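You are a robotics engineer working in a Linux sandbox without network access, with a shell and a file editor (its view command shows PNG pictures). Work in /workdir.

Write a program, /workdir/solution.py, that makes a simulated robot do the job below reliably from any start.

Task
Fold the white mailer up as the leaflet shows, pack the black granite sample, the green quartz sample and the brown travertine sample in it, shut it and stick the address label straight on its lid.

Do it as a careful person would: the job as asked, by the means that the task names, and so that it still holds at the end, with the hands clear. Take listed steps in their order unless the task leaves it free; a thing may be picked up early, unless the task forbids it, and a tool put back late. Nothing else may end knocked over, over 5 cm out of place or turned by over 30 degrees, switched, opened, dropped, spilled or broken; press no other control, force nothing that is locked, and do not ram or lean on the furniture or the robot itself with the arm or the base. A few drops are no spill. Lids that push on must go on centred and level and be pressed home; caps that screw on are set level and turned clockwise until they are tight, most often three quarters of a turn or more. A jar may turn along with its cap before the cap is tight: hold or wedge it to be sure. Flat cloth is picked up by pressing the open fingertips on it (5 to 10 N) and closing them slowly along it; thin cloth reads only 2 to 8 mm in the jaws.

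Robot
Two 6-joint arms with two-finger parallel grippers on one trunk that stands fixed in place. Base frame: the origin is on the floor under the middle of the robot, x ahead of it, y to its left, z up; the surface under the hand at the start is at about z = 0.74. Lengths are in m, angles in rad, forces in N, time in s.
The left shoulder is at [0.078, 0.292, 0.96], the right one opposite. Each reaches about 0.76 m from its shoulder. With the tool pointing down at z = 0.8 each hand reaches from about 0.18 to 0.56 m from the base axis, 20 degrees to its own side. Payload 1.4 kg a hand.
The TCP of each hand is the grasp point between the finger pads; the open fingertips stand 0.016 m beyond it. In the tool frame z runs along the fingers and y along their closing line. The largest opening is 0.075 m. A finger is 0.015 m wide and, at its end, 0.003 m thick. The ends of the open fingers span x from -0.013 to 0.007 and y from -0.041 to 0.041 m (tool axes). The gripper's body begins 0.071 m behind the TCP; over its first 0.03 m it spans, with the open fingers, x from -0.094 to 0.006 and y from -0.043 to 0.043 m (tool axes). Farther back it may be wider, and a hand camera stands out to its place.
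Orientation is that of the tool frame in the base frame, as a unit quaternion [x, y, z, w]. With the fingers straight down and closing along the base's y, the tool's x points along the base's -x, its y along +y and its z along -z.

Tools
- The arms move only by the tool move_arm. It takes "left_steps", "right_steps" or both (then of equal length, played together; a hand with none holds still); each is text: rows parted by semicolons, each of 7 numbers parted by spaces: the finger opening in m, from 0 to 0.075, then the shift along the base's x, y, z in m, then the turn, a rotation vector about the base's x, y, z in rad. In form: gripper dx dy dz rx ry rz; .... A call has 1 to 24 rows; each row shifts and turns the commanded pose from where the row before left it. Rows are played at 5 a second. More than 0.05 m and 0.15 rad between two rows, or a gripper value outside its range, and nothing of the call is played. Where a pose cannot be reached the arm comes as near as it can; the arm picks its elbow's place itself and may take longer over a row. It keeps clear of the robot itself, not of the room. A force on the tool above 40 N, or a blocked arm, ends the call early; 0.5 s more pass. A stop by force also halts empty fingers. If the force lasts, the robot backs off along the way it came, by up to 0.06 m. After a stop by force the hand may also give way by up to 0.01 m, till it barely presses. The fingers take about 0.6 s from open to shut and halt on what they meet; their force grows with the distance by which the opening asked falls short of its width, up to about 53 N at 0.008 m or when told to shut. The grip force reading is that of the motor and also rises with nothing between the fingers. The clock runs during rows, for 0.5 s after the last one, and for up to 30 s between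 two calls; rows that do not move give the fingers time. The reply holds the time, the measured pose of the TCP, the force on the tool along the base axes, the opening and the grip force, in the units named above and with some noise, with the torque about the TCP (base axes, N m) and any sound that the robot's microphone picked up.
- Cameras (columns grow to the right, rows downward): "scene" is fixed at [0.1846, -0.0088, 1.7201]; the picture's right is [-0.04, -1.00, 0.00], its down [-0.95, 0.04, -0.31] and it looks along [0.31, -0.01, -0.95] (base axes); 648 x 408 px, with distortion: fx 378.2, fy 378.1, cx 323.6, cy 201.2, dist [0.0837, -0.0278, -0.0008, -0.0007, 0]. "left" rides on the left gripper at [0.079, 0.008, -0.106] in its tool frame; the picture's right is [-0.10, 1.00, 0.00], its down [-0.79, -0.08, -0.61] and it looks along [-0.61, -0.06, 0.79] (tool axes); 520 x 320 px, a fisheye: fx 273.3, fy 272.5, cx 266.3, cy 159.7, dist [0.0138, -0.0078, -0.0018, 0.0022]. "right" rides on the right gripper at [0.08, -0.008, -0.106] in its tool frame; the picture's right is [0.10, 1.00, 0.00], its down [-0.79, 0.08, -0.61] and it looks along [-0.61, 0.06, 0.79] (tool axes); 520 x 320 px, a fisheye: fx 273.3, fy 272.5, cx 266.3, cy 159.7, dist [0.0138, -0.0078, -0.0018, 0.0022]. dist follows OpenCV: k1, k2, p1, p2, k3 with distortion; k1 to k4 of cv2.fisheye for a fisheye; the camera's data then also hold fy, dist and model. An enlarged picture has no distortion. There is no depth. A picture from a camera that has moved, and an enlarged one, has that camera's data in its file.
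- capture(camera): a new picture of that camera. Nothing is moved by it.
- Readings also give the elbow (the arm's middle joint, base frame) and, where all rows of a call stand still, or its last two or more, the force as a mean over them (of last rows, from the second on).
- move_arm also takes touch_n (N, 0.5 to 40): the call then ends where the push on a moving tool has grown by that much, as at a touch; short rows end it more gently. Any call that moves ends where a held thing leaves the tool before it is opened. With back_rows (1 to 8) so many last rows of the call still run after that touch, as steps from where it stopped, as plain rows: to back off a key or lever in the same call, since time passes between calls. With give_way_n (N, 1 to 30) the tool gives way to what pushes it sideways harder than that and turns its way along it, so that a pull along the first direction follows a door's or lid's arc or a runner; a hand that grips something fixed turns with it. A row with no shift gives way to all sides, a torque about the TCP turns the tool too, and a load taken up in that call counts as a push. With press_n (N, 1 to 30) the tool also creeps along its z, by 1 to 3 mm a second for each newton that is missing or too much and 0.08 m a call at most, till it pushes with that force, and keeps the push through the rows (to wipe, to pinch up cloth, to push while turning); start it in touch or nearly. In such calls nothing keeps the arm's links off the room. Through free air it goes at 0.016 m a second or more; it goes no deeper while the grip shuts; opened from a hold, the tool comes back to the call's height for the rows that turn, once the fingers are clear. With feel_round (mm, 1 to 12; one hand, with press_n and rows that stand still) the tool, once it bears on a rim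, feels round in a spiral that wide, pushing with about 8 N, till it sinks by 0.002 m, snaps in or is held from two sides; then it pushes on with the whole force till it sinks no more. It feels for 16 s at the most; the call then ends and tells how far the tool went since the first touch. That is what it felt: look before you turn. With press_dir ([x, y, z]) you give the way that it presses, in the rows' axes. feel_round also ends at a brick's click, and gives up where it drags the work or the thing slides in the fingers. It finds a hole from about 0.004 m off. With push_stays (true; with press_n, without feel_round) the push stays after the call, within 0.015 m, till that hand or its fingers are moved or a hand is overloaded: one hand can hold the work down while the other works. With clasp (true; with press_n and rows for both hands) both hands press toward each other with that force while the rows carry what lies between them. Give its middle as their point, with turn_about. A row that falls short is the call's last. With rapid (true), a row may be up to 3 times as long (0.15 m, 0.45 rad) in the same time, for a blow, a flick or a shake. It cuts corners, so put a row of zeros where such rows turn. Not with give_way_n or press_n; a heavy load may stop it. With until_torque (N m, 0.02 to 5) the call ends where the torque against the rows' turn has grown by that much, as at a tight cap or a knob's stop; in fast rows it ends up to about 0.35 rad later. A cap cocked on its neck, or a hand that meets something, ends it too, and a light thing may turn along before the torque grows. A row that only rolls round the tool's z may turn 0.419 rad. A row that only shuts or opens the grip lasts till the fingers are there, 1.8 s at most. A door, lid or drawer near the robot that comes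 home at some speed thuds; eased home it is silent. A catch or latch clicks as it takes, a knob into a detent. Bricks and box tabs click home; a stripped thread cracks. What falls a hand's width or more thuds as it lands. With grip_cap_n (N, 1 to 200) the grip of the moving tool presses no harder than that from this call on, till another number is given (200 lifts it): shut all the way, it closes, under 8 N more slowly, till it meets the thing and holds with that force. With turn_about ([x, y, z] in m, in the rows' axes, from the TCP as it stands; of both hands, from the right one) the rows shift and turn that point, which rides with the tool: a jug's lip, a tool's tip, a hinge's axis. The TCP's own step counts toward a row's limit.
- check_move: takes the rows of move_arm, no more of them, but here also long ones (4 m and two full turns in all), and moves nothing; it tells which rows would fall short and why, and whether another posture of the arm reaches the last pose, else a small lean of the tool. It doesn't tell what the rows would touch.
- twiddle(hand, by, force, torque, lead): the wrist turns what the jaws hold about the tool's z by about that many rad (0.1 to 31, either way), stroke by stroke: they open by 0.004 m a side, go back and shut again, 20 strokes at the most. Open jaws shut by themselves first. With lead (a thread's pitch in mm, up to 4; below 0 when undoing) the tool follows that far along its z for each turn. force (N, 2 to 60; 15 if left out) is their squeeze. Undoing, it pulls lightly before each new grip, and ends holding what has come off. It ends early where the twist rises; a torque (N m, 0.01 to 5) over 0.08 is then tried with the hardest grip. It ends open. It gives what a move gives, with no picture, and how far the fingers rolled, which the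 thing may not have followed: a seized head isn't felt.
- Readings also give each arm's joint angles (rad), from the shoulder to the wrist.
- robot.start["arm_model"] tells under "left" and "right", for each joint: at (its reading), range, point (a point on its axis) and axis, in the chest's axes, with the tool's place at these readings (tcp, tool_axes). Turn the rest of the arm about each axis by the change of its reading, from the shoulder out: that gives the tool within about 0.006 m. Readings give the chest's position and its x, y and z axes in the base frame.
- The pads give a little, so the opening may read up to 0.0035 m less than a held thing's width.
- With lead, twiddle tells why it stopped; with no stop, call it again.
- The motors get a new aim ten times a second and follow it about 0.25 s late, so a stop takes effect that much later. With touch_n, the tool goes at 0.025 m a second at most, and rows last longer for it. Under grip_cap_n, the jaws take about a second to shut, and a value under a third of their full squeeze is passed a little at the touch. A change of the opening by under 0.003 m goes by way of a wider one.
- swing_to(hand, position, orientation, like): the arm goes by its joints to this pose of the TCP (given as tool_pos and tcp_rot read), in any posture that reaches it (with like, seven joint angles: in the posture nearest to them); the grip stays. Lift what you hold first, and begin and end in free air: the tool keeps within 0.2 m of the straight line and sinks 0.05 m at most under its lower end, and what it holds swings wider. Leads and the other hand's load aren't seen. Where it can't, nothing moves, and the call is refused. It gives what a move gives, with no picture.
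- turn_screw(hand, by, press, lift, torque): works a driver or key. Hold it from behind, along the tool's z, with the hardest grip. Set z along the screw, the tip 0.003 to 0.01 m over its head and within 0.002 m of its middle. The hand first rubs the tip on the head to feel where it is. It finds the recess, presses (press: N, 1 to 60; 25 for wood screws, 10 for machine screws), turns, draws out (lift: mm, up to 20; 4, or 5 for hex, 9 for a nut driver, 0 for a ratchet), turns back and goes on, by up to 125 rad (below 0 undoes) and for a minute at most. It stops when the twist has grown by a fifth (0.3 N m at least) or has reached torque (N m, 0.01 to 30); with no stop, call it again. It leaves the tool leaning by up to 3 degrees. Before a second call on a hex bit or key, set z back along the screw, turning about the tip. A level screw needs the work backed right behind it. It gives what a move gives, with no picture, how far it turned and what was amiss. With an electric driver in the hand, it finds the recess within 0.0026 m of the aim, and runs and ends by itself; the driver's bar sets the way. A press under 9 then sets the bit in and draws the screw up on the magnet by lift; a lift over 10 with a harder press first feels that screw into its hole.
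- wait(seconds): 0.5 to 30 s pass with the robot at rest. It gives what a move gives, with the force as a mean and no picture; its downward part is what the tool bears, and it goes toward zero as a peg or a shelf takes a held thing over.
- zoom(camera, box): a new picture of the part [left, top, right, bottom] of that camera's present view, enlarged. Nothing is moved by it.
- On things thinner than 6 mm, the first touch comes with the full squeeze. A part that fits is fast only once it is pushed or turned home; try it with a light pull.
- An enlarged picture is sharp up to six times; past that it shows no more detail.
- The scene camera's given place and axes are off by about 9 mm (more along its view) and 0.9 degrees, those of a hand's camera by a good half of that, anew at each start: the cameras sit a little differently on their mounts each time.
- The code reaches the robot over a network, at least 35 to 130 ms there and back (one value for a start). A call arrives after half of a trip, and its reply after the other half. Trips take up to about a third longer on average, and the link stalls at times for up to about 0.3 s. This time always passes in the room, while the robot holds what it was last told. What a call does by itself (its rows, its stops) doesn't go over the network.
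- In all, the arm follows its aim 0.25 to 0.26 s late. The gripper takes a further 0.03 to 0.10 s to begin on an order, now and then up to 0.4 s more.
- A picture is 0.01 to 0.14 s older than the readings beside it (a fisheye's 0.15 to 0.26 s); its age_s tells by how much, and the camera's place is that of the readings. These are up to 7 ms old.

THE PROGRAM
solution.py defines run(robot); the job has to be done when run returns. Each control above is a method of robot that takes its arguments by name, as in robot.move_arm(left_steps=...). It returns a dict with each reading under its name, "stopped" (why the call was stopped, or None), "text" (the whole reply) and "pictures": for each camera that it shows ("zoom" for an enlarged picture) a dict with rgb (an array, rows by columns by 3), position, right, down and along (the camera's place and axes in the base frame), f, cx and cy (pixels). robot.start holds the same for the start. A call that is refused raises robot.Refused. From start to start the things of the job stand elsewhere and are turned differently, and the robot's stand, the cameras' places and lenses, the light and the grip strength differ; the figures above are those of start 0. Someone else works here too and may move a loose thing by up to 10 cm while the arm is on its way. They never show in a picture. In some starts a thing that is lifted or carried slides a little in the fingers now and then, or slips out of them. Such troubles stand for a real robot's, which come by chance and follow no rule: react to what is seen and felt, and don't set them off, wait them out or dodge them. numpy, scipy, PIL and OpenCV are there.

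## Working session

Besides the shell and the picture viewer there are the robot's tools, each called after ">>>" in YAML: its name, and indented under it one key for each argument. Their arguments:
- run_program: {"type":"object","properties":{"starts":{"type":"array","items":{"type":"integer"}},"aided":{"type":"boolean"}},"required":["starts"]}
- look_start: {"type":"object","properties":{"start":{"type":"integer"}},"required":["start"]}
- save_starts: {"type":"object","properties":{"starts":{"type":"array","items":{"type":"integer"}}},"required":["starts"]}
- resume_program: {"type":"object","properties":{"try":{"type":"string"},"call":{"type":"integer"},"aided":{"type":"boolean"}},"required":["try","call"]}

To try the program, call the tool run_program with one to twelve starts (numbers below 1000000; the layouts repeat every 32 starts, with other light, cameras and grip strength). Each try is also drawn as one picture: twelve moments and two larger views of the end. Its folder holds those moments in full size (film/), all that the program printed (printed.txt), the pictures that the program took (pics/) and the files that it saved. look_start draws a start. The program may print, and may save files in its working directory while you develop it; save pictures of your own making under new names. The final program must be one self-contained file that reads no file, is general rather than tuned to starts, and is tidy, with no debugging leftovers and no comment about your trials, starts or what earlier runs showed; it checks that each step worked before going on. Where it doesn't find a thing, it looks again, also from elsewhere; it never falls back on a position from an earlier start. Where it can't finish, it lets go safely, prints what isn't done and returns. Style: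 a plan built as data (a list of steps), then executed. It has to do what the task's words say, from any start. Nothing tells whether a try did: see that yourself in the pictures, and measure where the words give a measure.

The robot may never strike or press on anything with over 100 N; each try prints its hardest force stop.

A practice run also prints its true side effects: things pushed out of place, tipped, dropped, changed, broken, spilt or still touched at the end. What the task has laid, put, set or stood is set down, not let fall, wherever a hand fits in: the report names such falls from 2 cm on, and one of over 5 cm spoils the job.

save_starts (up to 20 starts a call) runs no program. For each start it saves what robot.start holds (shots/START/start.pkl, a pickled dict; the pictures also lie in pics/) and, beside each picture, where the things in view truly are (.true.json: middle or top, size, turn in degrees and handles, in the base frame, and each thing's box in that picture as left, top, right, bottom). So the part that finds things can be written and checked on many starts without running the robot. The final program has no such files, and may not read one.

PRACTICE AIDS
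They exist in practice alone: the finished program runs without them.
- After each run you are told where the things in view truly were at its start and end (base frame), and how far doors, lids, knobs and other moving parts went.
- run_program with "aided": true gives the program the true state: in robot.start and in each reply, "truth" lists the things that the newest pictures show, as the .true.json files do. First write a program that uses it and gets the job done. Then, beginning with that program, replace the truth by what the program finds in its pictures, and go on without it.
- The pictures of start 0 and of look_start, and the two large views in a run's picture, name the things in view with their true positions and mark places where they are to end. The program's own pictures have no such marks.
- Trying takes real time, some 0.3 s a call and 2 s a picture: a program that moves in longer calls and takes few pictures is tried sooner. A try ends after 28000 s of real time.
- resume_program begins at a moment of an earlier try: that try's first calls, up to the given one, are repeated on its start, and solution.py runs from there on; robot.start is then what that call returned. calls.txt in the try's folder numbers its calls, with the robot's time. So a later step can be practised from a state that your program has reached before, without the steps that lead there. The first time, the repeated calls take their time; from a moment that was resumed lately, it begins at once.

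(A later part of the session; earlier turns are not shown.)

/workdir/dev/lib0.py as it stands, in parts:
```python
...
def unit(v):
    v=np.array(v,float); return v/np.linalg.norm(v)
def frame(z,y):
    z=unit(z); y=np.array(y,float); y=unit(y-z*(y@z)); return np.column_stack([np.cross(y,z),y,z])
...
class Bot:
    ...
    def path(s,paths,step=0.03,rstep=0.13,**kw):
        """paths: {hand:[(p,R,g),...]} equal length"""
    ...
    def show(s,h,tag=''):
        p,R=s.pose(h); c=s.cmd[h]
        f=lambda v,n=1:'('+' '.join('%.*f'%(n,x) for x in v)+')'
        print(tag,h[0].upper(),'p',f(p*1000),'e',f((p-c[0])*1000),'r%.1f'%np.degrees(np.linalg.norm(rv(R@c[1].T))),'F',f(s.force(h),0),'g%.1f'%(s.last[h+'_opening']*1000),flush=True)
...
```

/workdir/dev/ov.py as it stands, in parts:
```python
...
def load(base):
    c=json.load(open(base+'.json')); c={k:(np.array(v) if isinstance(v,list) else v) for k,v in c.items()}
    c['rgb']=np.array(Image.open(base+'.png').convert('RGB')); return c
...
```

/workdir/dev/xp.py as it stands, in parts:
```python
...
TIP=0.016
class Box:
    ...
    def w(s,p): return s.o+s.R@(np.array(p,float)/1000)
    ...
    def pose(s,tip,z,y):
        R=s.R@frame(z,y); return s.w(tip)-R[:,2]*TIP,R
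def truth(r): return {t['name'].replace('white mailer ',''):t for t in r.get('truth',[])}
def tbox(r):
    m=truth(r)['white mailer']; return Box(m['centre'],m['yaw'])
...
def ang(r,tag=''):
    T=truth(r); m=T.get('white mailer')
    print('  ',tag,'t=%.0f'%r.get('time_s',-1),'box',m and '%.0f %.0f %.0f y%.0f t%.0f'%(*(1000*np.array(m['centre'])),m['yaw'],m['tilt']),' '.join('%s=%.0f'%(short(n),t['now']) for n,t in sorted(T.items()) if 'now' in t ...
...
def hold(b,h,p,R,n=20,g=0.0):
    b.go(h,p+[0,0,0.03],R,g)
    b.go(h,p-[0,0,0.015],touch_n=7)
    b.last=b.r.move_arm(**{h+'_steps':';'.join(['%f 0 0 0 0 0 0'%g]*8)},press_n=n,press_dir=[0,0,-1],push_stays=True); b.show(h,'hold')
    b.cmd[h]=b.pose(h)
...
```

```bash
cd /workdir; ls; ls runs; wc -l dev/*.py
```

```text
dev
mont.py
pics
runs
shots
solution.py
start0
002_start0
003_start0
004_start1
005_start1
006_start0
007_start0
008_start0
009_start0
010_start11
011_start11
012_start11
013_start11
014_start11
015_start0
016_start0
017_start5
018_start12
019_start11
020_start11
021_start14
   30 dev/e1.py
   43 dev/geo.py
   25 dev/kin.py
   21 dev/lay.py
   67 dev/lib0.py
   23 dev/ov.py
    1 dev/see.py
   10 dev/t1.py
   35 dev/xp.py
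  255 total
```

```bash
cd /workdir; cat dev/lib0.py dev/xp.py dev/kin.py dev/geo.py; cat solution.py
```

```text
import numpy as np, json, pickle, os, time, cv2
from scipy.spatial.transform import Rotation as Rot
np.set_printoptions(precision=4,suppress=True,linewidth=200)
def unit(v):
    v=np.array(v,float); return v/np.linalg.norm(v)
def frame(z,y):
    z=unit(z); y=np.array(y,float); y=unit(y-z*(y@z)); return np.column_stack([np.cross(y,z),y,z])
def rv(R): return Rot.from_matrix(R).as_rotvec()
def rm(v): return Rot.from_rotvec(v).as_matrix()
DOWN=frame([0,0,-1],[0,1,0])
class Bot:
    def __init__(s,robot):
        s.r=robot; s.last=robot.start; s.cmd={}; s.g={}
        for h in ('left','right'):
            s.cmd[h]=s.pose(h); s.g[h]=min(0.075,max(0,s.last[h+'_opening']))
    def pose(s,h): return np.array(s.last[h+'_tool_pos']),Rot.from_quat(s.last[h+'_tcp_rot']).as_matrix()
    def force(s,h): return np.array(s.last[h+'_wrist_force'])
    def path(s,paths,step=0.03,rstep=0.13,**kw):
        """paths: {hand:[(p,R,g),...]} equal length"""
        rows={h:[] for h in paths}; n=len(next(iter(paths.values())))
        cur={h:(s.cmd[h][0],s.cmd[h][1],s.g[h]) for h in paths}
        for i in range(n):
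            k=1
            seg={}
            for h in paths:
                p,R,g=paths[h][i]
                p=cur[h][0] if p is None else np.array(p,float); R=cur[h][1] if R is None else R; g=cur[h][2] if g is None else g
                d=p-cur[h][0]; w=rv(R@cur[h][1].T); seg[h]=(d,w,g); cur[h]=(p,R,g)
                k=max(k,int(np.ceil(np.linalg.norm(d)/step-1e-6)),int(np.ceil(np.linalg.norm(w)/rstep-1e-6)))
            for h in paths:
                d,w,g=seg[h]; rows[h]+=['%.5f %.6f %.6f %.6f %.6f %.6f %.6f'%(g,*(d/k),*(w/k))]*k
        N=len(next(iter(rows.values())))
        for a in range(0,N,24):
            s.last=s.r.move_arm(**{h+'_steps':';'.join(rows[h][a:a+24]) for h in paths},**kw)
            if s.last['stopped']:
                print('STOP',s.last['stopped'][:70])
                for h in paths: s.cmd[h]=s.pose(h); s.g[h]=cur[h][2]
                return s.last
            if 'out of reach' in s.last['text']:
                s.extra(); raise RuntimeError('reach')
        for h in paths: s.cmd[h]=cur[h][:2]; s.g[h]=cur[h][2]
        with open('rec.pkl','ab') as f:
            for h in paths: pickle.dump((h,s.cmd[h],s.pose(h),s.last[h+'_joint angles'],s.last[h+'_wrist_force'],s.last[h+'_torque']),f)
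        return s.last
    def go(s,h,p=None,R=None,g=None,**kw): return s.path({h:[(p,R,g)]},**kw)
    def rel(s,h,d,g=None,**kw): return s.go(h,s.cmd[h][0]+np.array(d),None,g,**kw)
    def show(s,h,tag=''):
        p,R=s.pose(h); c=s.cmd[h]
        f=lambda v,n=1:'('+' '.join('%.*f'%(n,x) for x in v)+')'
        print(tag,h[0].upper(),'p',f(p*1000),'e',f((p-c[0])*1000),'r%.1f'%np.degrees(np.linalg.norm(rv(R@c[1].T))),'F',f(s.force(h),0),'g%.1f'%(s.last[h+'_opening']*1000),flush=True)
    def extra(s):
        for l in s.last['text'].split('\n'):
            if not any(l.startswith(a) for a in ('time_s','left_','right_','chest','left joints','right joints','truth')): print('   |',l[:400])
def project(c,P):
    P=np.atleast_2d(P)-c['position']; X=np.stack([P@c['right'],P@c['down'],P@c['along']],-1)
    x=X[:,0]/X[:,2]; y=X[:,1]/X[:,2]; m=c.get('model')
    if m=='radial':
        k1,k2,p1,p2,k3=c['dist']; r2=x*x+y*y; a=1+k1*r2+k2*r2**2+k3*r2**3
        x,y=x*a+2*p1*x*y+p2*(r2+2*x*x),y*a+p1*(r2+2*y*y)+2*p2*x*y
    elif m=='fisheye':
        r=np.hypot(X[:,0],X[:,1])+1e-12; t=np.arctan2(r,X[:,2]); k=c['dist']; td=t*(1+k[0]*t**2+k[1]*t**4+k[2]*t**6+k[3]*t**8)
        x,y=X[:,0]/r*td,X[:,1]/r*td
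    return np.stack([c['cx']+c['f']*x,c['cy']+c.get('fy',c['f'])*y],-1)
def zoom_at(robot,cam,P,half):
    u=project(cam,P)[0]; d=np.linalg.norm(np.array(P)-cam['position']); w=cam['f']*half/d; h=w*0.63
    b=[int(max(0,u[0]-w)),int(max(0,u[1]-h)),int(min(648,u[0]+w)),int(min(408,u[1]+h))]
    return robot.zoom(camera='scene',box=b)
from geo import *
TIP=0.016
class Box:
    def __init__(s,c,yaw):
        a=np.radians(yaw); s.R=np.array([[np.cos(a),-np.sin(a),0],[np.sin(a),np.cos(a),0],[0,0,1]]); s.o=np.array([c[0],c[1],0.74])
    def w(s,p): return s.o+s.R@(np.array(p,float)/1000)
    def l(s,P): return (np.array(P)-s.o)@s.R*1000
    def pose(s,tip,z,y):
        R=s.R@frame(z,y); return s.w(tip)-R[:,2]*TIP,R
def truth(r): return {t['name'].replace('white mailer ',''):t for t in r.get('truth',[])}
def tbox(r):
    m=truth(r)['white mailer']; return Box(m['centre'],m['yaw'])
def short(n): return ''.join(w[0] for w in n.split()).upper()
def ang(r,tag=''):
    T=truth(r); m=T.get('white mailer')
    print('  ',tag,'t=%.0f'%r.get('time_s',-1),'box',m and '%.0f %.0f %.0f y%.0f t%.0f'%(*(1000*np.array(m['centre'])),m['yaw'],m['tilt']),' '.join('%s=%.0f'%(short(n),t['now']) for n,t in sorted(T.items()) if 'now' in t and abs(t['now'])>0.5),flush=True)
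def zdir(az,tilt):
    a,t=np.radians(az),np.radians(tilt); return np.array([np.cos(a)*np.sin(t),np.sin(a)*np.sin(t),-np.cos(t)])
def hd(az):
    a=np.radians(az); return np.array([np.cos(a),np.sin(a),0])
def park(b): b.path({'left':[([0.25,0.42,1.0],DOWN,None)],'right':[([0.25,-0.42,1.0],DOWN,None)]})
def hold(b,h,p,R,n=20,g=0.0):
    b.go(h,p+[0,0,0.03],R,g)
    b.go(h,p-[0,0,0.015],touch_n=7)
    b.last=b.r.move_arm(**{h+'_steps':';'.join(['%f 0 0 0 0 0 0'%g]*8)},press_n=n,press_dir=[0,0,-1],push_stays=True); b.show(h,'hold')
    b.cmd[h]=b.pose(h)
def cloud(b,h):
    if not hasattr(b,'K'): b.K={k:Kin(pickle.load(open('/workdir/shots/0/start.pkl','rb')),k) for k in ('left','right')}
    q=np.array(b.last[h+'_joint angles'])[[0,1,3,4,5,6]]
    _,_,H,A=all_pts(b.K[h],h,*b.pose(h),b.last[h+'_opening'],q); return np.vstack([H,A])
def gap(b): return cKDTree(cloud(b,'left')).query(cloud(b,'right'))[0].min()*1000
def rows0(g,n): return ';'.join(['%f 0 0 0 0 0 0'%g]*n)
def tips(b,h):
    p,R=b.pose(h); g=b.last[h+'_opening']; return p+R[:,2]*TIP+R[:,1]*g/2,p+R[:,2]*TIP-R[:,1]*g/2
def tq(b,h): return np.round(b.last[h+'_torque'],2)
from lib0 import *
class Kin:
    def __init__(s,start,h):
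        m=start['arm_model'][h]; k=[0,1,3,4,5,6]; s.k=k
        s.at=np.array(m['at'])[k]; s.lim=np.array(m['range'])[k]
        s.pt=np.array(m['point'])[k]+start['chest position']; s.ax=np.array([unit(a) for a in np.array(m['axis'])[k]])
        s.tcp=np.array(m['tcp'])+start['chest position']
        A=np.array(m['tool_axes']).T; u,_,vt=np.linalg.svd(A); s.R0=u@vt
        s.K=[np.array([[0,-a[2],a[1]],[a[2],0,-a[0]],[-a[1],a[0],0]]) for a in s.ax]; s.K2=[k@k for k in s.K]
    def fk(s,q):
        R=np.eye(3); t=np.zeros(3); P=np.zeros((6,3)); A=np.zeros((6,3))
        for i in range(6):
            P[i]=R@s.pt[i]+t; A[i]=R@s.ax[i]; d=q[i]-s.at[i]
            Q=np.eye(3)+np.sin(d)*s.K[i]+(1-np.cos(d))*s.K2[i]
            R=R@Q; t=P[i]-R@s.pt[i]
        return R@s.tcp+t,R@s.R0,P,A
    def ik(s,p,R,q=None,it=40):
        q=np.array(s.at if q is None else q,float)
        for _ in range(it):
            p1,R1,P,A=s.fk(q); e=np.r_[p-p1,0.2*rv(R@R1.T)]
            if np.abs(e).max()<2e-5: break
            J=np.vstack([np.cross(A,p1-P).T,0.2*A.T])
            dq=J.T@np.linalg.solve(J@J.T+1e-4*np.eye(6),e); dq*=min(1,0.5/np.abs(dq).max())
            q=np.clip(q+dq,s.lim[:,0],s.lim[:,1])
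        return q,np.linalg.norm(e)
from kin import *
PROF=np.array([[0,-6,2.5],[10,-17,5],[20,-27,7],[35,-42,13],[50,-62,21],[58,-88,25],[70,-94,28]],float)
def finger_pts(step=5):
    out=[]
    for d in np.arange(0,70.1,step):
        xb=np.interp(d,PROF[:,0],PROF[:,1]); t=np.interp(d,PROF[:,0],PROF[:,2])
        for x in np.linspace(xb,6,max(2,int((6-xb)/step/1.5)+1)):
            out+= [[x,0,16-d],[x,t,16-d]]
    return np.array(out)
def boxpts(x,y,z,step=12):
    a=[np.linspace(*r,max(2,int(abs(r[1]-r[0])/step)+1)) for r in (x,y,z)]
    P=np.stack(np.meshgrid(*a),-1).reshape(-1,3)
    m=np.zeros(len(P),bool)
    for i,r in enumerate((x,y,z)): m|=np.isclose(P[:,i],r[0])|np.isclose(P[:,i],r[1])
    return P[m]
def cyl(c,ax,r,l0,l1,step=15):
    ax=unit(ax); u=unit(np.cross(ax,[0.3,0.5,0.81])); v=np.cross(ax,u); n=max(6,int(2*np.pi*r/step)); t=np.arange(n)*2*np.pi/n
    return np.concatenate([np.array(c)+l*ax+r*(np.cos(t)[:,None]*u+np.sin(t)[:,None]*v) for l in np.linspace(l0,l1,max(2,int(abs(l1-l0)/step)+1))])
FP=finger_pts()
BODY=np.vstack([boxpts((-94,6),(-45,45),(-80,-54)),cyl([-44,0,0],[0,0,1],31,-200,-80),boxpts((-94,-70),(-16,16),(-110,-80))])
def hand_pts(g,h='right',parts=False):
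    f1=FP+[0,g*500,0]; f2=f1*[1,-1,1]
    s=-1 if h=='right' else 1
    cam=np.vstack([boxpts((-14,80),(s*8-5,s*8+5),(-124,-114)),boxpts((72,100),(s*8-13,s*8+13),(-128,-102))])
    if parts: return dict(f1=f1/1000,f2=f2/1000,body=BODY/1000,cam=cam/1000)
    return np.vstack([f1,f2,BODY,cam])/1000
def arm_caps(k,q):
    p,R,P,A=k.fk(q)
    j5=P[4]-A[4]*((P[4]-P[3])@A[4])
    return [(P[1],P[2],0.04),(P[2],P[3],0.04),(P[3]-A[3]*0.02,P[3]+A[3]*0.02,0.033),(P[3],j5,0.035),(j5,P[4]+(P[4]-j5)*0.7,0.033)]
from scipy.spatial import cKDTree
def all_pts(k,h,p,R,g,q=None):
    q,e=k.ik(p,R,[0.3,0.5,1.2,0.5,1.57,0] if q is None else q,it=80)
    H=p+hand_pts(g,h)@R.T
    A=np.vstack([cyl(a,b-a,r,0,np.linalg.norm(b-a),0.02) for a,b,r in arm_caps(k,q)[1:]])
    return q,e,H,A
def check(k,h,p,R,g=0,other=None):
    q,e,H,A=all_pts(k,h,p,R,g); P=np.vstack([H,A])
    m=np.min(np.minimum(q-k.lim[:,0],k.lim[:,1]-q))
    ch=np.linalg.norm(np.maximum(0,P[:,[0,2]]-[0.155,0.86]),axis=1).min()
    s='ik%.0f lim%.2f chest%.0f low%.0f'%(e*1000,m,ch*1000,(P[len(FP)*2:,2].min()-0.74)*1000)
    if other is not None: s+=' other%.0f'%(cKDTree(other).query(P)[0].min()*1000)
    return s+' q'+str(np.round(q,2)),P
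import sys; sys.path.insert(0,'/workdir/dev')
from xp import *
def pinch(b,B,h,H,d,sA,W=18,N=10,steps=(4,8,12,16,20,25,30,35)):
    robot=b.r; print('---',H,sA,W,N)
    d=B.R@np.array(d,float); H=B.w(H); up=np.array([0,0,1.]); ax=np.cross(d,up)
    g=0.075
    rad=unit((H-[0.06,0.3 if h=='left' else -0.3,0])*[1,1,0])
    R0=frame([0,0,-1],d)
    if R0[:,0]@rad>0: R0=frame([0,0,-1],-d)
    def pose(phi,dz,g=0.075,F=0,sh=0,piv=False):
        Q=rm(ax*np.radians(phi)); a=d*(sA/1000+sh); A=H+(Q@a if piv and sA>0 else a)+up*dz/1000
        R=Q@R0; f=-rm(ax*np.radians(min(phi,12)))@up*F; f=R.T@f; off=R@(f/[1000,600,2000])
        return A+Q@d*g/2-R[:,2]*TIP+off,R
    b.go(h,*pose(0,70),g)
    zz=[]
    for phi in (-9,5):
        b.go(h,*pose(phi,30)); b.go(h,*pose(phi,-15),touch_n=6)
        t=tips(b,h); t=sorted(t,key=lambda x:x@d); zz.append((t[1] if phi<0 else t[0])[2])
    lvl=np.degrees((zz[0]-zz[1])/g); dz=zz[1]*1000-740; print('level %.1f dz %.1f'%(lvl,dz))
    b.go(h,*pose(lvl+1,dz+10)); b.go(h,*pose(lvl+1,dz,F=W),step=0.004); b.show(h,'press')
    robot.zoom(camera=h,box=[130,60,400,240])
    b.last=robot.move_arm(**{h+'_steps':rows0(0,8)},grip_cap_n=N); b.g[h]=0; b.show(h,'shut'); print(b.last[h+'_gripper_force'])
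    gg=b.last[h+'_opening']; sh=(0.075-gg)/2
    for phi in steps:
        if b.last[h+'_opening']<max(0.04,gg-0.02): break
        b.go(h,*pose(lvl+phi,dz,gg,W,sh,True)); b.show(h,'phi %d'%phi); ang(b.last)
        if phi==12: robot.zoom(camera=h,box=[130,60,400,240])
    b.go(h,*pose(lvl+phi,dz+5,gg,0,sh),0.075,grip_cap_n=200)
    b.go(h,*pose(0,100)); ang(b.last,'end')
def run(robot):
    sys.stdout=open('log.txt','w')
    b=Bot(robot); B=tbox(robot.start); ang(robot.start)
    b.path({'left':[([0.3,0.35,0.95],DOWN,None)],'right':[([0.3,-0.25,0.95],DOWN,None)]})
    for a in (('right',[45,-54,0],[0,-1,0],10,26,10),('right',[165,0,0],[1,0,0],8,26,10),('right',[80,-84,0],[1,0,0],-18,24,9,(5,10,15,20,25,30,35,40))):
        try: pinch(b,B,*a)
        except RuntimeError:
            b.cmd['right']=b.pose('right'); b.go('right',b.pose('right')[0]+[-0.02,0,0.04],DOWN,0.075,grip_cap_n=200); b.go('right',[0.3,-0.1,0.9],DOWN); ang(b.last)
        B=tbox(b.last)
```

View /workdir/start0/pics/000_scene.png

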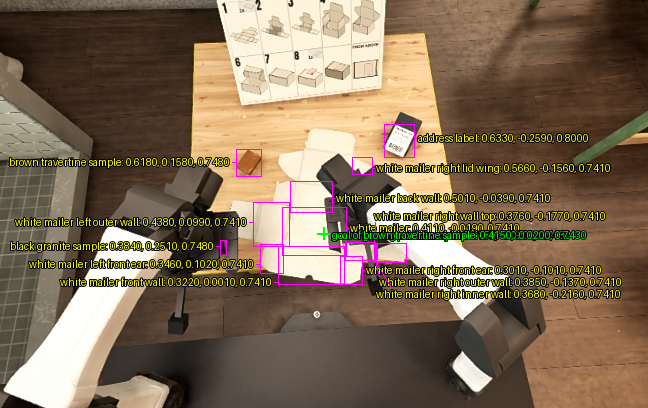

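```bash
cd /workdir; cat dev/lay.py; cat dev/ov.py; cat mont.py; ls shots/11 shots/11/pics; python3 - <<'E'
import json,glob
for s in range(16):
    T={}
    for f in glob.glob(f'shots/{s}/pics/*.true.json'):
        d=json.load(open(f))
        for t in (d if isinstance(d,list) else d.get('things',d)): T[t['name']]=t
    m=T.get('white mailer')
    print(s,m and (m['centre'][:2],m['yaw']),[(n[:5],t['centre'][:2]) for n,t in T.items() if 'mailer' not in n and 'goal' not in n])
E
```

```text
from xp import *
def outline():
    R=[(0,-128.5),(80.3,-128.5),(80.3,-126),(104.5,-125),(129.3,-110.5),(129.3,-57),(158,-55.2),(165,-51),(239.7,-48),(239.7,48),(165,51),(158,55.2),(129.3,57),(129.3,110.5),(104.5,125),(80.3,128.5),(72.3,130.3),(96,136.6),(114,149),(137.5,175.5),(137.5,203),(72.3,225.5),(67.3,233),(67.3,285),(50,301),(0,301)]
    return np.array(R+[(-a,b) for a,b in R[::-1]],float)
if __name__=='__main__':
    ims=[]
    for s in range(16):
        t=json.load(open(f'/workdir/shots/{s}/pics/000_scene.true.json')); T={x['name']:x for x in (t if isinstance(t,list) else t['things'])}
        im=np.full((380,380,3),255,np.uint8)
        def px(P): P=np.atleast_2d(P); return np.stack([190-P[:,1]*400,380-(P[:,0]-0.0)*400],-1).astype(np.int32)
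        m=T['white mailer']; B=Box(m['centre'],m['yaw'])
        cv2.fillPoly(im,[px(np.array([B.w([*p,0]) for p in outline()]))],(200,200,200))
        def rect(c,yaw,a,b,col,off=0):
            Q=Box(c,yaw); cv2.fillPoly(im,[px(np.array([Q.w([x*a/2,y*b/2+off,0]) for x,y in((1,1),(1,-1),(-1,-1),(-1,1))]))],col)
        for n,x in T.items():
            if 'sample' in n and 'centre' in x and 'goal' not in n: rect(x['centre'],x['yaw'],45,60,(0,120,0))
            if n=='address label': rect(x['centre'],x['yaw'],68,101,(0,0,0),36); rect(x['centre'],x['yaw'],56,80,(0,0,255))
        for y in(0.3,-0.3): cv2.circle(im,tuple(px([0.06,y])[0]),8,(255,0,0),-1); cv2.circle(im,tuple(px([0.06,y])[0]),200,(255,200,200),1)
        cv2.line(im,tuple(px([0.168,.2])[0]),tuple(px([0.168,-.2])[0]),(255,0,0))
        cv2.putText(im,str(s),(5,20),0,0.7,(0,0,0),2); cv2.rectangle(im,(0,0),(379,379),(0,0,0)); ims.append(im)
    cv2.imwrite('/tmp/m.png',np.vstack([np.hstack(ims[i:i+4]) for i in range(0,16,4)]))
import sys; sys.path.insert(0,'/workdir/dev')
from lib0 import *
from PIL import Image
def load(base):
    c=json.load(open(base+'.json')); c={k:(np.array(v) if isinstance(v,list) else v) for k,v in c.items()}
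    c['rgb']=np.array(Image.open(base+'.png').convert('RGB')); return c
def backplane(c,uv,p0,n):
    uv=np.atleast_2d(uv).astype(float)
    x=(uv[:,0]-c['cx'])/c['f']; y=(uv[:,1]-c['cy'])/c.get('fy',c['f'])
    d=x[:,None]*c['right']+y[:,None]*c['down']+c['along']
    t=((p0-c['position'])@n)/(d@n); return c['position']+d*t[:,None]
def rectify(c,o,ex,ey,xr,yr,res):
    xs=np.arange(xr[0],xr[1],res); ys=np.arange(yr[1],yr[0],-res)
    X,Y=np.meshgrid(xs,ys); P=o+X.reshape(-1,1)*ex+Y.reshape(-1,1)*ey
    u=project(c,P).reshape(len(ys),len(xs),2).astype(np.float32)
    return cv2.remap(c['rgb'],u[...,0],u[...,1],cv2.INTER_CUBIC)
def grid(im,xr,yr,res,step=0.01):
    im=im.copy(); ov=im.copy()
    for x in np.arange(np.ceil(xr[0]/step)*step,xr[1],step):
        i=int(round((x-xr[0])/res)); cv2.line(ov,(i,0),(i,im.shape[0]),(0,255,255) if abs(x)>1e-6 else (255,0,0),1)
    for y in np.arange(np.ceil(yr[0]/step)*step,yr[1],step):
        j=int(round((yr[1]-y)/res)); cv2.line(ov,(0,j),(im.shape[1],j),(0,255,255) if abs(y)>1e-6 else (255,0,0),1)
    return cv2.addWeighted(im,0.7,ov,0.3,0)
import sys
from PIL import Image
def mont(files,out,cols=2,scale=1.0):
    ims=[Image.open(f).convert('RGB') for f in files]
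    ims=[i.resize((int(i.width*scale),int(i.height*scale)),Image.LANCZOS) for i in ims]
    w=max(i.width for i in ims);h=max(i.height for i in ims)
    rows=(len(ims)+cols-1)//cols
    M=Image.new('RGB',(w*cols,h*rows))
    for k,i in enumerate(ims): M.paste(i,((k%cols)*w,(k//cols)*h))
    M.save(out)
if __name__=='__main__':
    mont(sys.argv[4:],sys.argv[1],int(sys.argv[2]),float(sys.argv[3]))
shots/11:
pics
start.pkl

shots/11/pics:
000_left.json
000_left.png
000_left.true.json
000_right.json
000_right.png
000_right.true.json
000_scene.json
000_scene.png
000_scene.true.json
0 ([0.411, -0.019], -103.0) [('black', [0.384, 0.251]), ('green', [0.552, 0.275]), ('brown', [0.618, 0.158]), ('addre', [0.633, -0.259])]
1 ([0.44, -0.08], -91.0) [('black', [0.38, 0.201]), ('green', [0.598, 0.092]), ('brown', [0.731, 0.086]), ('addre', [0.581, -0.359])]
2 ([0.311, 0.075], -110.0) [('black', [0.271, 0.343]), ('green', [0.495, 0.332]), ('brown', [0.365, 0.357]), ('addre', [0.493, -0.184])]
3 ([0.435, -0.004], -99.0) [('black', [0.332, 0.168]), ('green', [0.453, 0.278]), ('brown', [0.586, 0.218]), ('addre', [0.581, -0.343])]
4 ([0.436, 0.118], -158.0) [('black', [0.342, 0.319]), ('green', [0.502, 0.363]), ('brown', [0.637, 0.343]), ('addre', [0.455, -0.218])]
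5 ([0.399, -0.021], -115.0) [('black', [0.329, 0.248]), ('green', [0.413, 0.254]), ('brown', [0.574, 0.156]), ('addre', [0.53, -0.264])]
6 ([0.32, 0.008], -87.0) [('black', [0.232, 0.29]), ('green', [0.506, 0.253]), ('brown', [0.363, 0.306]), ('addre', [0.436, -0.209])]
7 ([0.386, 0.014], -75.0) [('black', [0.289, 0.298]), ('green', [0.442, 0.315]), ('brown', [0.559, 0.231]), ('addre', [0.54, -0.224]), ('label', [0.574, -0.235])]
8 ([0.353, -0.057], -74.0) [('black', [0.306, 0.256]), ('green', [0.606, 0.199]), ('brown', [0.462, 0.224]), ('addre', [0.494, -0.294])]
9 ([0.41, 0.033], -120.0) [('black', [0.316, 0.275]), ('green', [0.37, 0.367]), ('brown', [0.517, 0.366]), ('addre', [0.597, -0.224])]
10 ([0.348, -0.002], -69.0) [('black', [0.242, 0.345]), ('green', [0.37, 0.265]), ('brown', [0.547, 0.289]), ('addre', [0.505, -0.19])]
11 ([0.435, -0.012], -107.0) [('black', [0.443, 0.299]), ('green', [0.372, 0.223]), ('brown', [0.627, 0.273]), ('addre', [0.496, -0.267]), ('label', [0.53, -0.276])]
12 ([0.388, -0.075], -77.0) [('black', [0.343, 0.238]), ('green', [0.49, 0.26]), ('brown', [0.6, 0.201]), ('addre', [0.621, -0.328])]
13 ([0.384, 0.168], -117.0) [('black', [0.264, 0.34]), ('green', [0.357, 0.4]), ('brown', [0.597, 0.297]), ('addre', [0.504, -0.147])]
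14 ([0.465, -0.046], -112.0) [('black', [0.375, 0.166]), ('green', [0.505, 0.262]), ('brown', [0.616, 0.197]), ('addre', [0.617, -0.303])]
15 ([0.539, -0.141], 36.0) [('black', [0.397, 0.21]), ('green', [0.499, 0.185]), ('brown', [0.614, 0.117]), ('addre', [0.583, -0.346])]
```

```bash
cd /workdir; cat > solution.py <<'E'
import sys; sys.path.insert(0,'/workdir/dev')
from xp import *
def lift(b,B,h,E,d,tilt,mode,intf,L=155,steps=(5,10,20,35,50,70,90)):
    robot=b.r; print('---',E,tilt,mode,intf)
    d=B.R@np.array(d,float); E=B.w(E); up=np.array([0,0,1.]); t=np.radians(tilt)
    z=d*np.sin(t)-up*np.cos(t); side=np.cross(up,d)
    rad=unit((E-[0.06,0.3 if h=='left' else -0.3,0])*[1,1,0])
    if mode=='pad':
        R=frame(z,d); g=0.06
        if R[:,0]@rad>0: R=frame(z,-d)
        off=-np.sign(R[:,1]@d)*R[:,1]*g/2
    else:
        R=frame(z,side); g=0.0
        if (R[:,0]@d>0)!=(mode=='edge'): R=frame(z,-side)
        off=np.sign(R[:,0]@d)*R[:,0]*0.006
    P=lambda s,hh: E+d*s/1000+up*hh/1000-off-R[:,2]*TIP
    b.go(h,P(-14,60),R,g); b.go(h,P(-14,20)); b.go(h,P(-14,-15),touch_n=6); b.show(h,'touch')
    z0=(b.pose(h)[0]-P(-14,0))[2]*1000; print('z0 %.1f'%z0)
    b.go(h,P(-14,z0+0.0)); b.show(h,'rest')
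    b.go(h,P(intf,z0-0.5),step=0.006); b.show(h,'in'); ang(b.last)
    robot.zoom(camera=h,box=[130,60,400,240])
    for hh in steps:
        b.go(h,P(intf+L-np.sqrt(L*L-hh*hh),z0+hh),step=0.005); b.show(h,'h %d'%hh); ang(b.last)
        T=truth(b.last)
        if hh>=20 and not any(abs(x.get('now',0))>2 for x in T.values()): break
    b.go(h,P(-20,z0+hh+20)); ang(b.last,'end')
def run(robot):
    sys.stdout=open('log.txt','w')
    b=Bot(robot); B=tbox(robot.start); ang(robot.start)
    b.path({'left':[([0.3,0.35,0.95],DOWN,None)],'right':[([0.3,-0.25,0.95],DOWN,None)]})
    hold(b,'right',*B.pose([-30,0,3],[-0.3,0,-1],[0,-1,0] if False else B.R.T@[0,1,0]),n=20)
    for a in ((8,'pad',10),(8,'pad',20)):
        try: lift(b,B,'left',[-237.3,0,0],[1,0,0],*a)
        except RuntimeError: break
        B=tbox(b.last)
        if any(abs(x.get('now',0))>3 for x in truth(b.last).values()): break
E
```

```text
(no output)
```

>>> run_program:
  starts: [12]
  aided: true

```text
start 12: the program ran to its end; ended at 39 s after 29 calls; force stops 0; side effects: sample box is still touched; picture: runs/022_start12/film.png
truly, at the start (base frame, m): white mailer middle [0.388, -0.075, 0.741], turned -77.0 degrees; black granite sample middle [0.343, 0.238, 0.748], turned 100.0 degrees; white mailer inside top [0.392, -0.074, 0.743], turned -77.0 degrees; green quartz sample middle [0.49, 0.26, 0.748], turned -29.0 degrees; brown travertine sample middle [0.6, 0.201, 0.748], turned 55.0 degrees; address label middle [0.621, -0.328, 0.8], turned -96.0 degrees; white mailer front wall middle [0.299, -0.095, 0.741], turned to -0.0 degrees (shut 90.0, open 0.0); white mailer left inner wall middle [0.342, 0.122, 0.741], turned to 0.0 degrees (shut 90.0, open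 0.0); white mailer left wall top middle [0.351, 0.083, 0.741], turned to 0.0 degrees (shut 90.0, open 0.0); white mailer right front ear middle [0.323, -0.197, 0.741], turned to -0.0 degrees (shut 90.0, open 0.0); white mailer left front ear middle [0.277, 0.006, 0.741], turned to -0.0 degrees (shut 90.0, open 0.0); white mailer left outer wall middle [0.361, 0.043, 0.741], turned to -0.0 degrees (shut 90.0, open 0.0); white mailer right outer wall middle [0.415, -0.193, 0.741], turned to -0.0 degrees (shut 90.0, open 0.0); white mailer left back ear middle [0.452, 0.047, 0.741], turned to 0.0 degrees (shut 90.0, open 0.0); white mailer back wall middle [0.477, -0.054, 0.741], turned to -0.0 degrees (shut 90.0, open 0.0); white mailer right wall top middle [0.424, -0.233, 0.741], turned to 0.0 degrees (shut 90.0, open 0.0)
truly, at the end (base frame, m): white mailer middle [0.387, -0.074, 0.741], turned -77.0 degrees; black granite sample middle [0.343, 0.238, 0.748], turned 100.0 degrees; white mailer inside top [0.391, -0.073, 0.743], turned -77.0 degrees; green quartz sample middle [0.49, 0.26, 0.748], turned -29.0 degrees; brown travertine sample middle [0.6, 0.201, 0.748], turned 55.0 degrees; address label middle [0.621, -0.328, 0.8], turned -96.0 degrees; white mailer front wall middle [0.299, -0.095, 0.741], turned to 0.0 degrees (shut 90.0, open 0.0); white mailer back wall middle [0.477, -0.054, 0.741], turned to 0.0 degrees (shut 90.0, open 0.0); white mailer left outer wall middle [0.36, 0.044, 0.742], turned to 1.0 degrees (shut 90.0, open 0.0); white mailer left inner wall middle [0.342, 0.122, 0.742], turned to -0.9 degrees (shut 90.0, open 0.0); white mailer left front ear middle [0.276, 0.007, 0.742], turned to 0.0 degrees (shut 90.0, open 0.0); white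 mailer left back ear middle [0.452, 0.047, 0.741], turned to 0.0 degrees (shut 90.0, open 0.0); white mailer left wall top middle [0.351, 0.083, 0.743], turned to -0.9 degrees (shut 90.0, open 0.0); white mailer right outer wall middle [0.415, -0.192, 0.742], turned to 0.0 degrees (shut 90.0, open 0.0); white mailer right front ear middle [0.323, -0.196, 0.742], turned to 0.0 degrees (shut 90.0, open 0.0); white mailer right back ear middle [0.498, -0.156, 0.742], turned to 0.0 degrees (shut 90.0, open 0.0)
truly, parts that move: white mailer front wall turns from 90 (shut) to 0 (open) degrees: -0 at the start, -0 to -0 on the way, 0 at the end; white mailer left inner wall turns from 90 (shut) to 0 (open) degrees: 0 at the start, -0.9 to 10.4 on the way, -0.9 at the end; white mailer left wall top turns from 90 (shut) to 0 (open) degrees: 0 at the start, -0.9 to 10.9 on the way, -0.9 at the end; white mailer right front ear turns from 90 (shut) to 0 (open) degrees: -0 at the start, -0 to -0 on the way, 0 at the end; white mailer left front ear turns from 90 (shut) to 0 (open) degrees: -0 at the start, -0 to -0 on the way, 0 at the end; white mailer left outer wall turns from 90 (shut) to 0 (open) degrees: -0 at the start, -0 to 8.1 on the way, 1 at the end; white mailer right outer wall turns from 90 (shut) to 0 (open) degrees: -0 at the start, -0 to -0 on the way, 0 at the end; white mailer left back ear turns from 90 (shut) to 0 (open) degrees: 0 at the start, 0 to 0 on the way, 0 at the end
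```

```bash
cd /workdir; R=$(ls -d runs/* | tail -1); echo $R; cat $R/log.txt; ls $R/pics | head -50
```

```text
runs/022_start12
    t=0 box 388 -75 741 y-77 t0 
STOP stopped in row 2 (right hand): the force on the tool changed by as muc
hold R p (379.9 -50.4 755.2) e (-1.3 -0.3 -3.2) r1.0 F (3 -6 22) g0.0
--- [-237.3, 0, 0] 8 pad 10
STOP stopped in row 2 (left hand): the force on the tool changed by as much
touch L p (337.9 144.5 759.6) e (0.0 0.0 0.0) r0.0 F (2 -0 3) g59.9
z0 -0.4
rest L p (337.8 143.8 759.7) e (0.1 0.7 0.1) r0.4 F (-0 1 -1) g59.9
in L p (340.6 125.6 759.1) e (-2.5 5.9 -0.0) r1.6 F (-1 3 2) g60.2
    t=17 box 388 -75 741 y-77 t0 
h 5 L p (340.5 125.7 762.0) e (-2.6 6.1 -2.6) r1.6 F (-1 2 0) g60.2
    t=18 box 388 -75 741 y-77 t0 LOW=1
h 10 L p (340.6 125.2 767.2) e (-2.5 5.8 -2.4) r1.6 F (1 1 -2) g60.2
    t=19 box 388 -75 741 y-77 t0 LIW=1 LOW=2 LWT=1
h 20 L p (340.7 124.5 777.3) e (-2.6 6.1 -2.3) r1.6 F (1 1 -2) g60.2
    t=20 box 388 -75 741 y-77 t0 LIW=2 LOW=4 LWT=3
h 35 L p (341.2 121.4 792.5) e (-2.8 5.6 -2.1) r1.5 F (1 2 -1) g60.2
    t=22 box 388 -75 741 y-77 t0 LIW=5 LOW=7 LWT=5
h 50 L p (345.7 113.0 808.6) e (0.8 1.4 -1.0) r0.6 F (1 0 -2) g59.9
    t=23 box 388 -75 741 y-77 t0 
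   end t=24 box 387 -75 741 y-77 t0 
--- [-237.3, 0, 0] 8 pad 20
STOP stopped in row 2 (left hand): the force on the tool changed by as much
touch L p (337.9 144.0 760.0) e (0.0 0.0 0.0) r0.0 F (2 -1 2) g59.9
z0 -0.0
rest L p (337.1 143.4 759.7) e (0.4 0.3 -0.3) r0.1 F (4 -1 5) g59.9
in L p (338.3 123.6 757.5) e (-6.0 13.6 -2.0) r3.9 F (-2 6 3) g60.5
    t=30 box 387 -75 741 y-77 t0 
h 5 L p (338.6 123.6 762.0) e (-5.7 13.7 -3.0) r3.8 F (-0 6 -1) g60.5
    t=31 box 387 -75 741 y-77 t0 LOW=1
h 10 L p (338.5 123.3 766.3) e (-5.9 13.7 -3.7) r3.8 F (-0 4 -2) g60.5
    t=32 box 387 -74 741 y-77 t0 LIW=1 LOW=2 LWT=1
h 20 L p (338.9 122.4 776.6) e (-5.7 13.7 -3.4) r3.8 F (-0 5 -2) g60.5
    t=34 box 387 -74 741 y-77 t0 LIW=4 LOW=3 LWT=4
h 35 L p (339.5 118.9 791.3) e (-5.7 12.8 -3.7) r3.9 F (-0 4 -1) g60.5
    t=35 box 387 -74 741 y-77 t0 LIW=8 LOW=5 LWT=8
h 50 L p (340.8 114.4 806.8) e (-5.4 12.5 -3.2) r3.5 F (-0 4 -2) g60.2
    t=36 box 387 -74 741 y-77 t0 LIW=10 LOW=8 LWT=11
h 70 L p (347.4 95.5 828.3) e (-0.7 1.8 -1.7) r0.5 F (-1 -0 -0) g59.9
    t=38 box 387 -74 741 y-77 t0 LIW=-1 LOW=1 LWT=-1
   end t=39 box 387 -74 741 y-77 t0 LIW=-1 LOW=1 LWT=-1
000_left.json
000_left.png
000_right.json
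000_right.png
000_scene.json
000_scene.png
012_zoom.json
012_zoom.png
027_zoom.json
027_zoom.png
```

```bash
cd /workdir
cat > solution.py <<'E'
import sys; sys.path.insert(0,'/workdir/dev')
from xp import *
def walk(b,B,h,E,d,seq,g=0.07):
    robot=b.r; print('---',h,E)
    d=B.R@np.array(d,float); E=B.w(E); up=np.array([0,0,1.]); side=np.cross(up,d)
    rad=unit((E-[0.06,0.3 if h=='left' else -0.3,0])*[1,1,0])
    R0=frame(-up,d)
    if R0[:,0]@rad>0: R0=frame(-up,-d)
    X=R0[:,0]; sy=-np.sign(R0[:,1]@d)
    def P(s,hh,lean,skew=0,yaw=0,cx=-6):
        R=rm(np.cross(-up,d)*np.radians(lean))@rm(np.cross(-X,d)*np.radians(yaw))@rm(np.cross(up,X)*np.radians(skew))@R0
        return E+d*s/1000+up*hh/1000-R@[cx/1000,sy*g/2,TIP],R
    b.go(h,*P(-14,60,6,-4,10),g); b.go(h,*P(-14,20,6,-4,10)); b.go(h,*P(-14,-15,6,-4,10),touch_n=6); b.show(h,'touch')
    z0=(b.pose(h)[0]-P(-14,0,6,-4,10)[0])[2]*1000; print('z0 %.1f'%z0)
    for a in seq:
        b.go(h,*P(a[0],z0+a[1],*a[2:]),step=0.006,rstep=0.07); b.show(h,str(a)); ang(b.last)
        if a[2]>30 or a[3]>20: robot.zoom(camera=h,box=[130,60,400,240])
    b.rel(h,-d*0.06+up*0.02); b.rel(h,up*0.05); ang(b.last,'end')
def run(robot):
    sys.stdout=open('log.txt','w')
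    b=Bot(robot); B=tbox(robot.start); ang(robot.start)
    b.path({'left':[([0.3,0.35,0.95],DOWN,None)],'right':[([0.3,-0.25,0.95],DOWN,None)]})
    hold(b,'right',*B.pose([-30,0,3],[-0.3,0,-1],B.R.T@[0,1,0]),n=20)
    try: walk(b,B,'left',[-237.3,0,0],[1,0,0],[(20,-1,6,-4,10),(23,30,6,-4,10),(23,30,25,-4,10),(23,30,45,-4,0),(35,25,50,0,0),(50,20,50,0,0)])
    except RuntimeError: pass
    b.rel('right',[0,0,0.08]); b.path({'left':[([0.3,0.3,0.95],DOWN,None)],'right':[([0.35,-0.32,0.9],DOWN,None)]})
    B=tbox(b.last)
    hold(b,'left',*B.pose([30,0,3],[0.3,0,-1],B.R.T@[0,1,0]),n=20)
    try: walk(b,B,'right',[237.3,0,0],[-1,0,0],[(20,-1,6,-4,10),(23,30,6,-4,10),(23,30,8,30,10),(23,30,8,30,-10),(23,30,25,0,-10,6),(23,30,45,0,0,6),(35,25,50,0,0,6),(50,20,50,0,0,6)])
    except RuntimeError: pass
E
```

```text
(no output)
```

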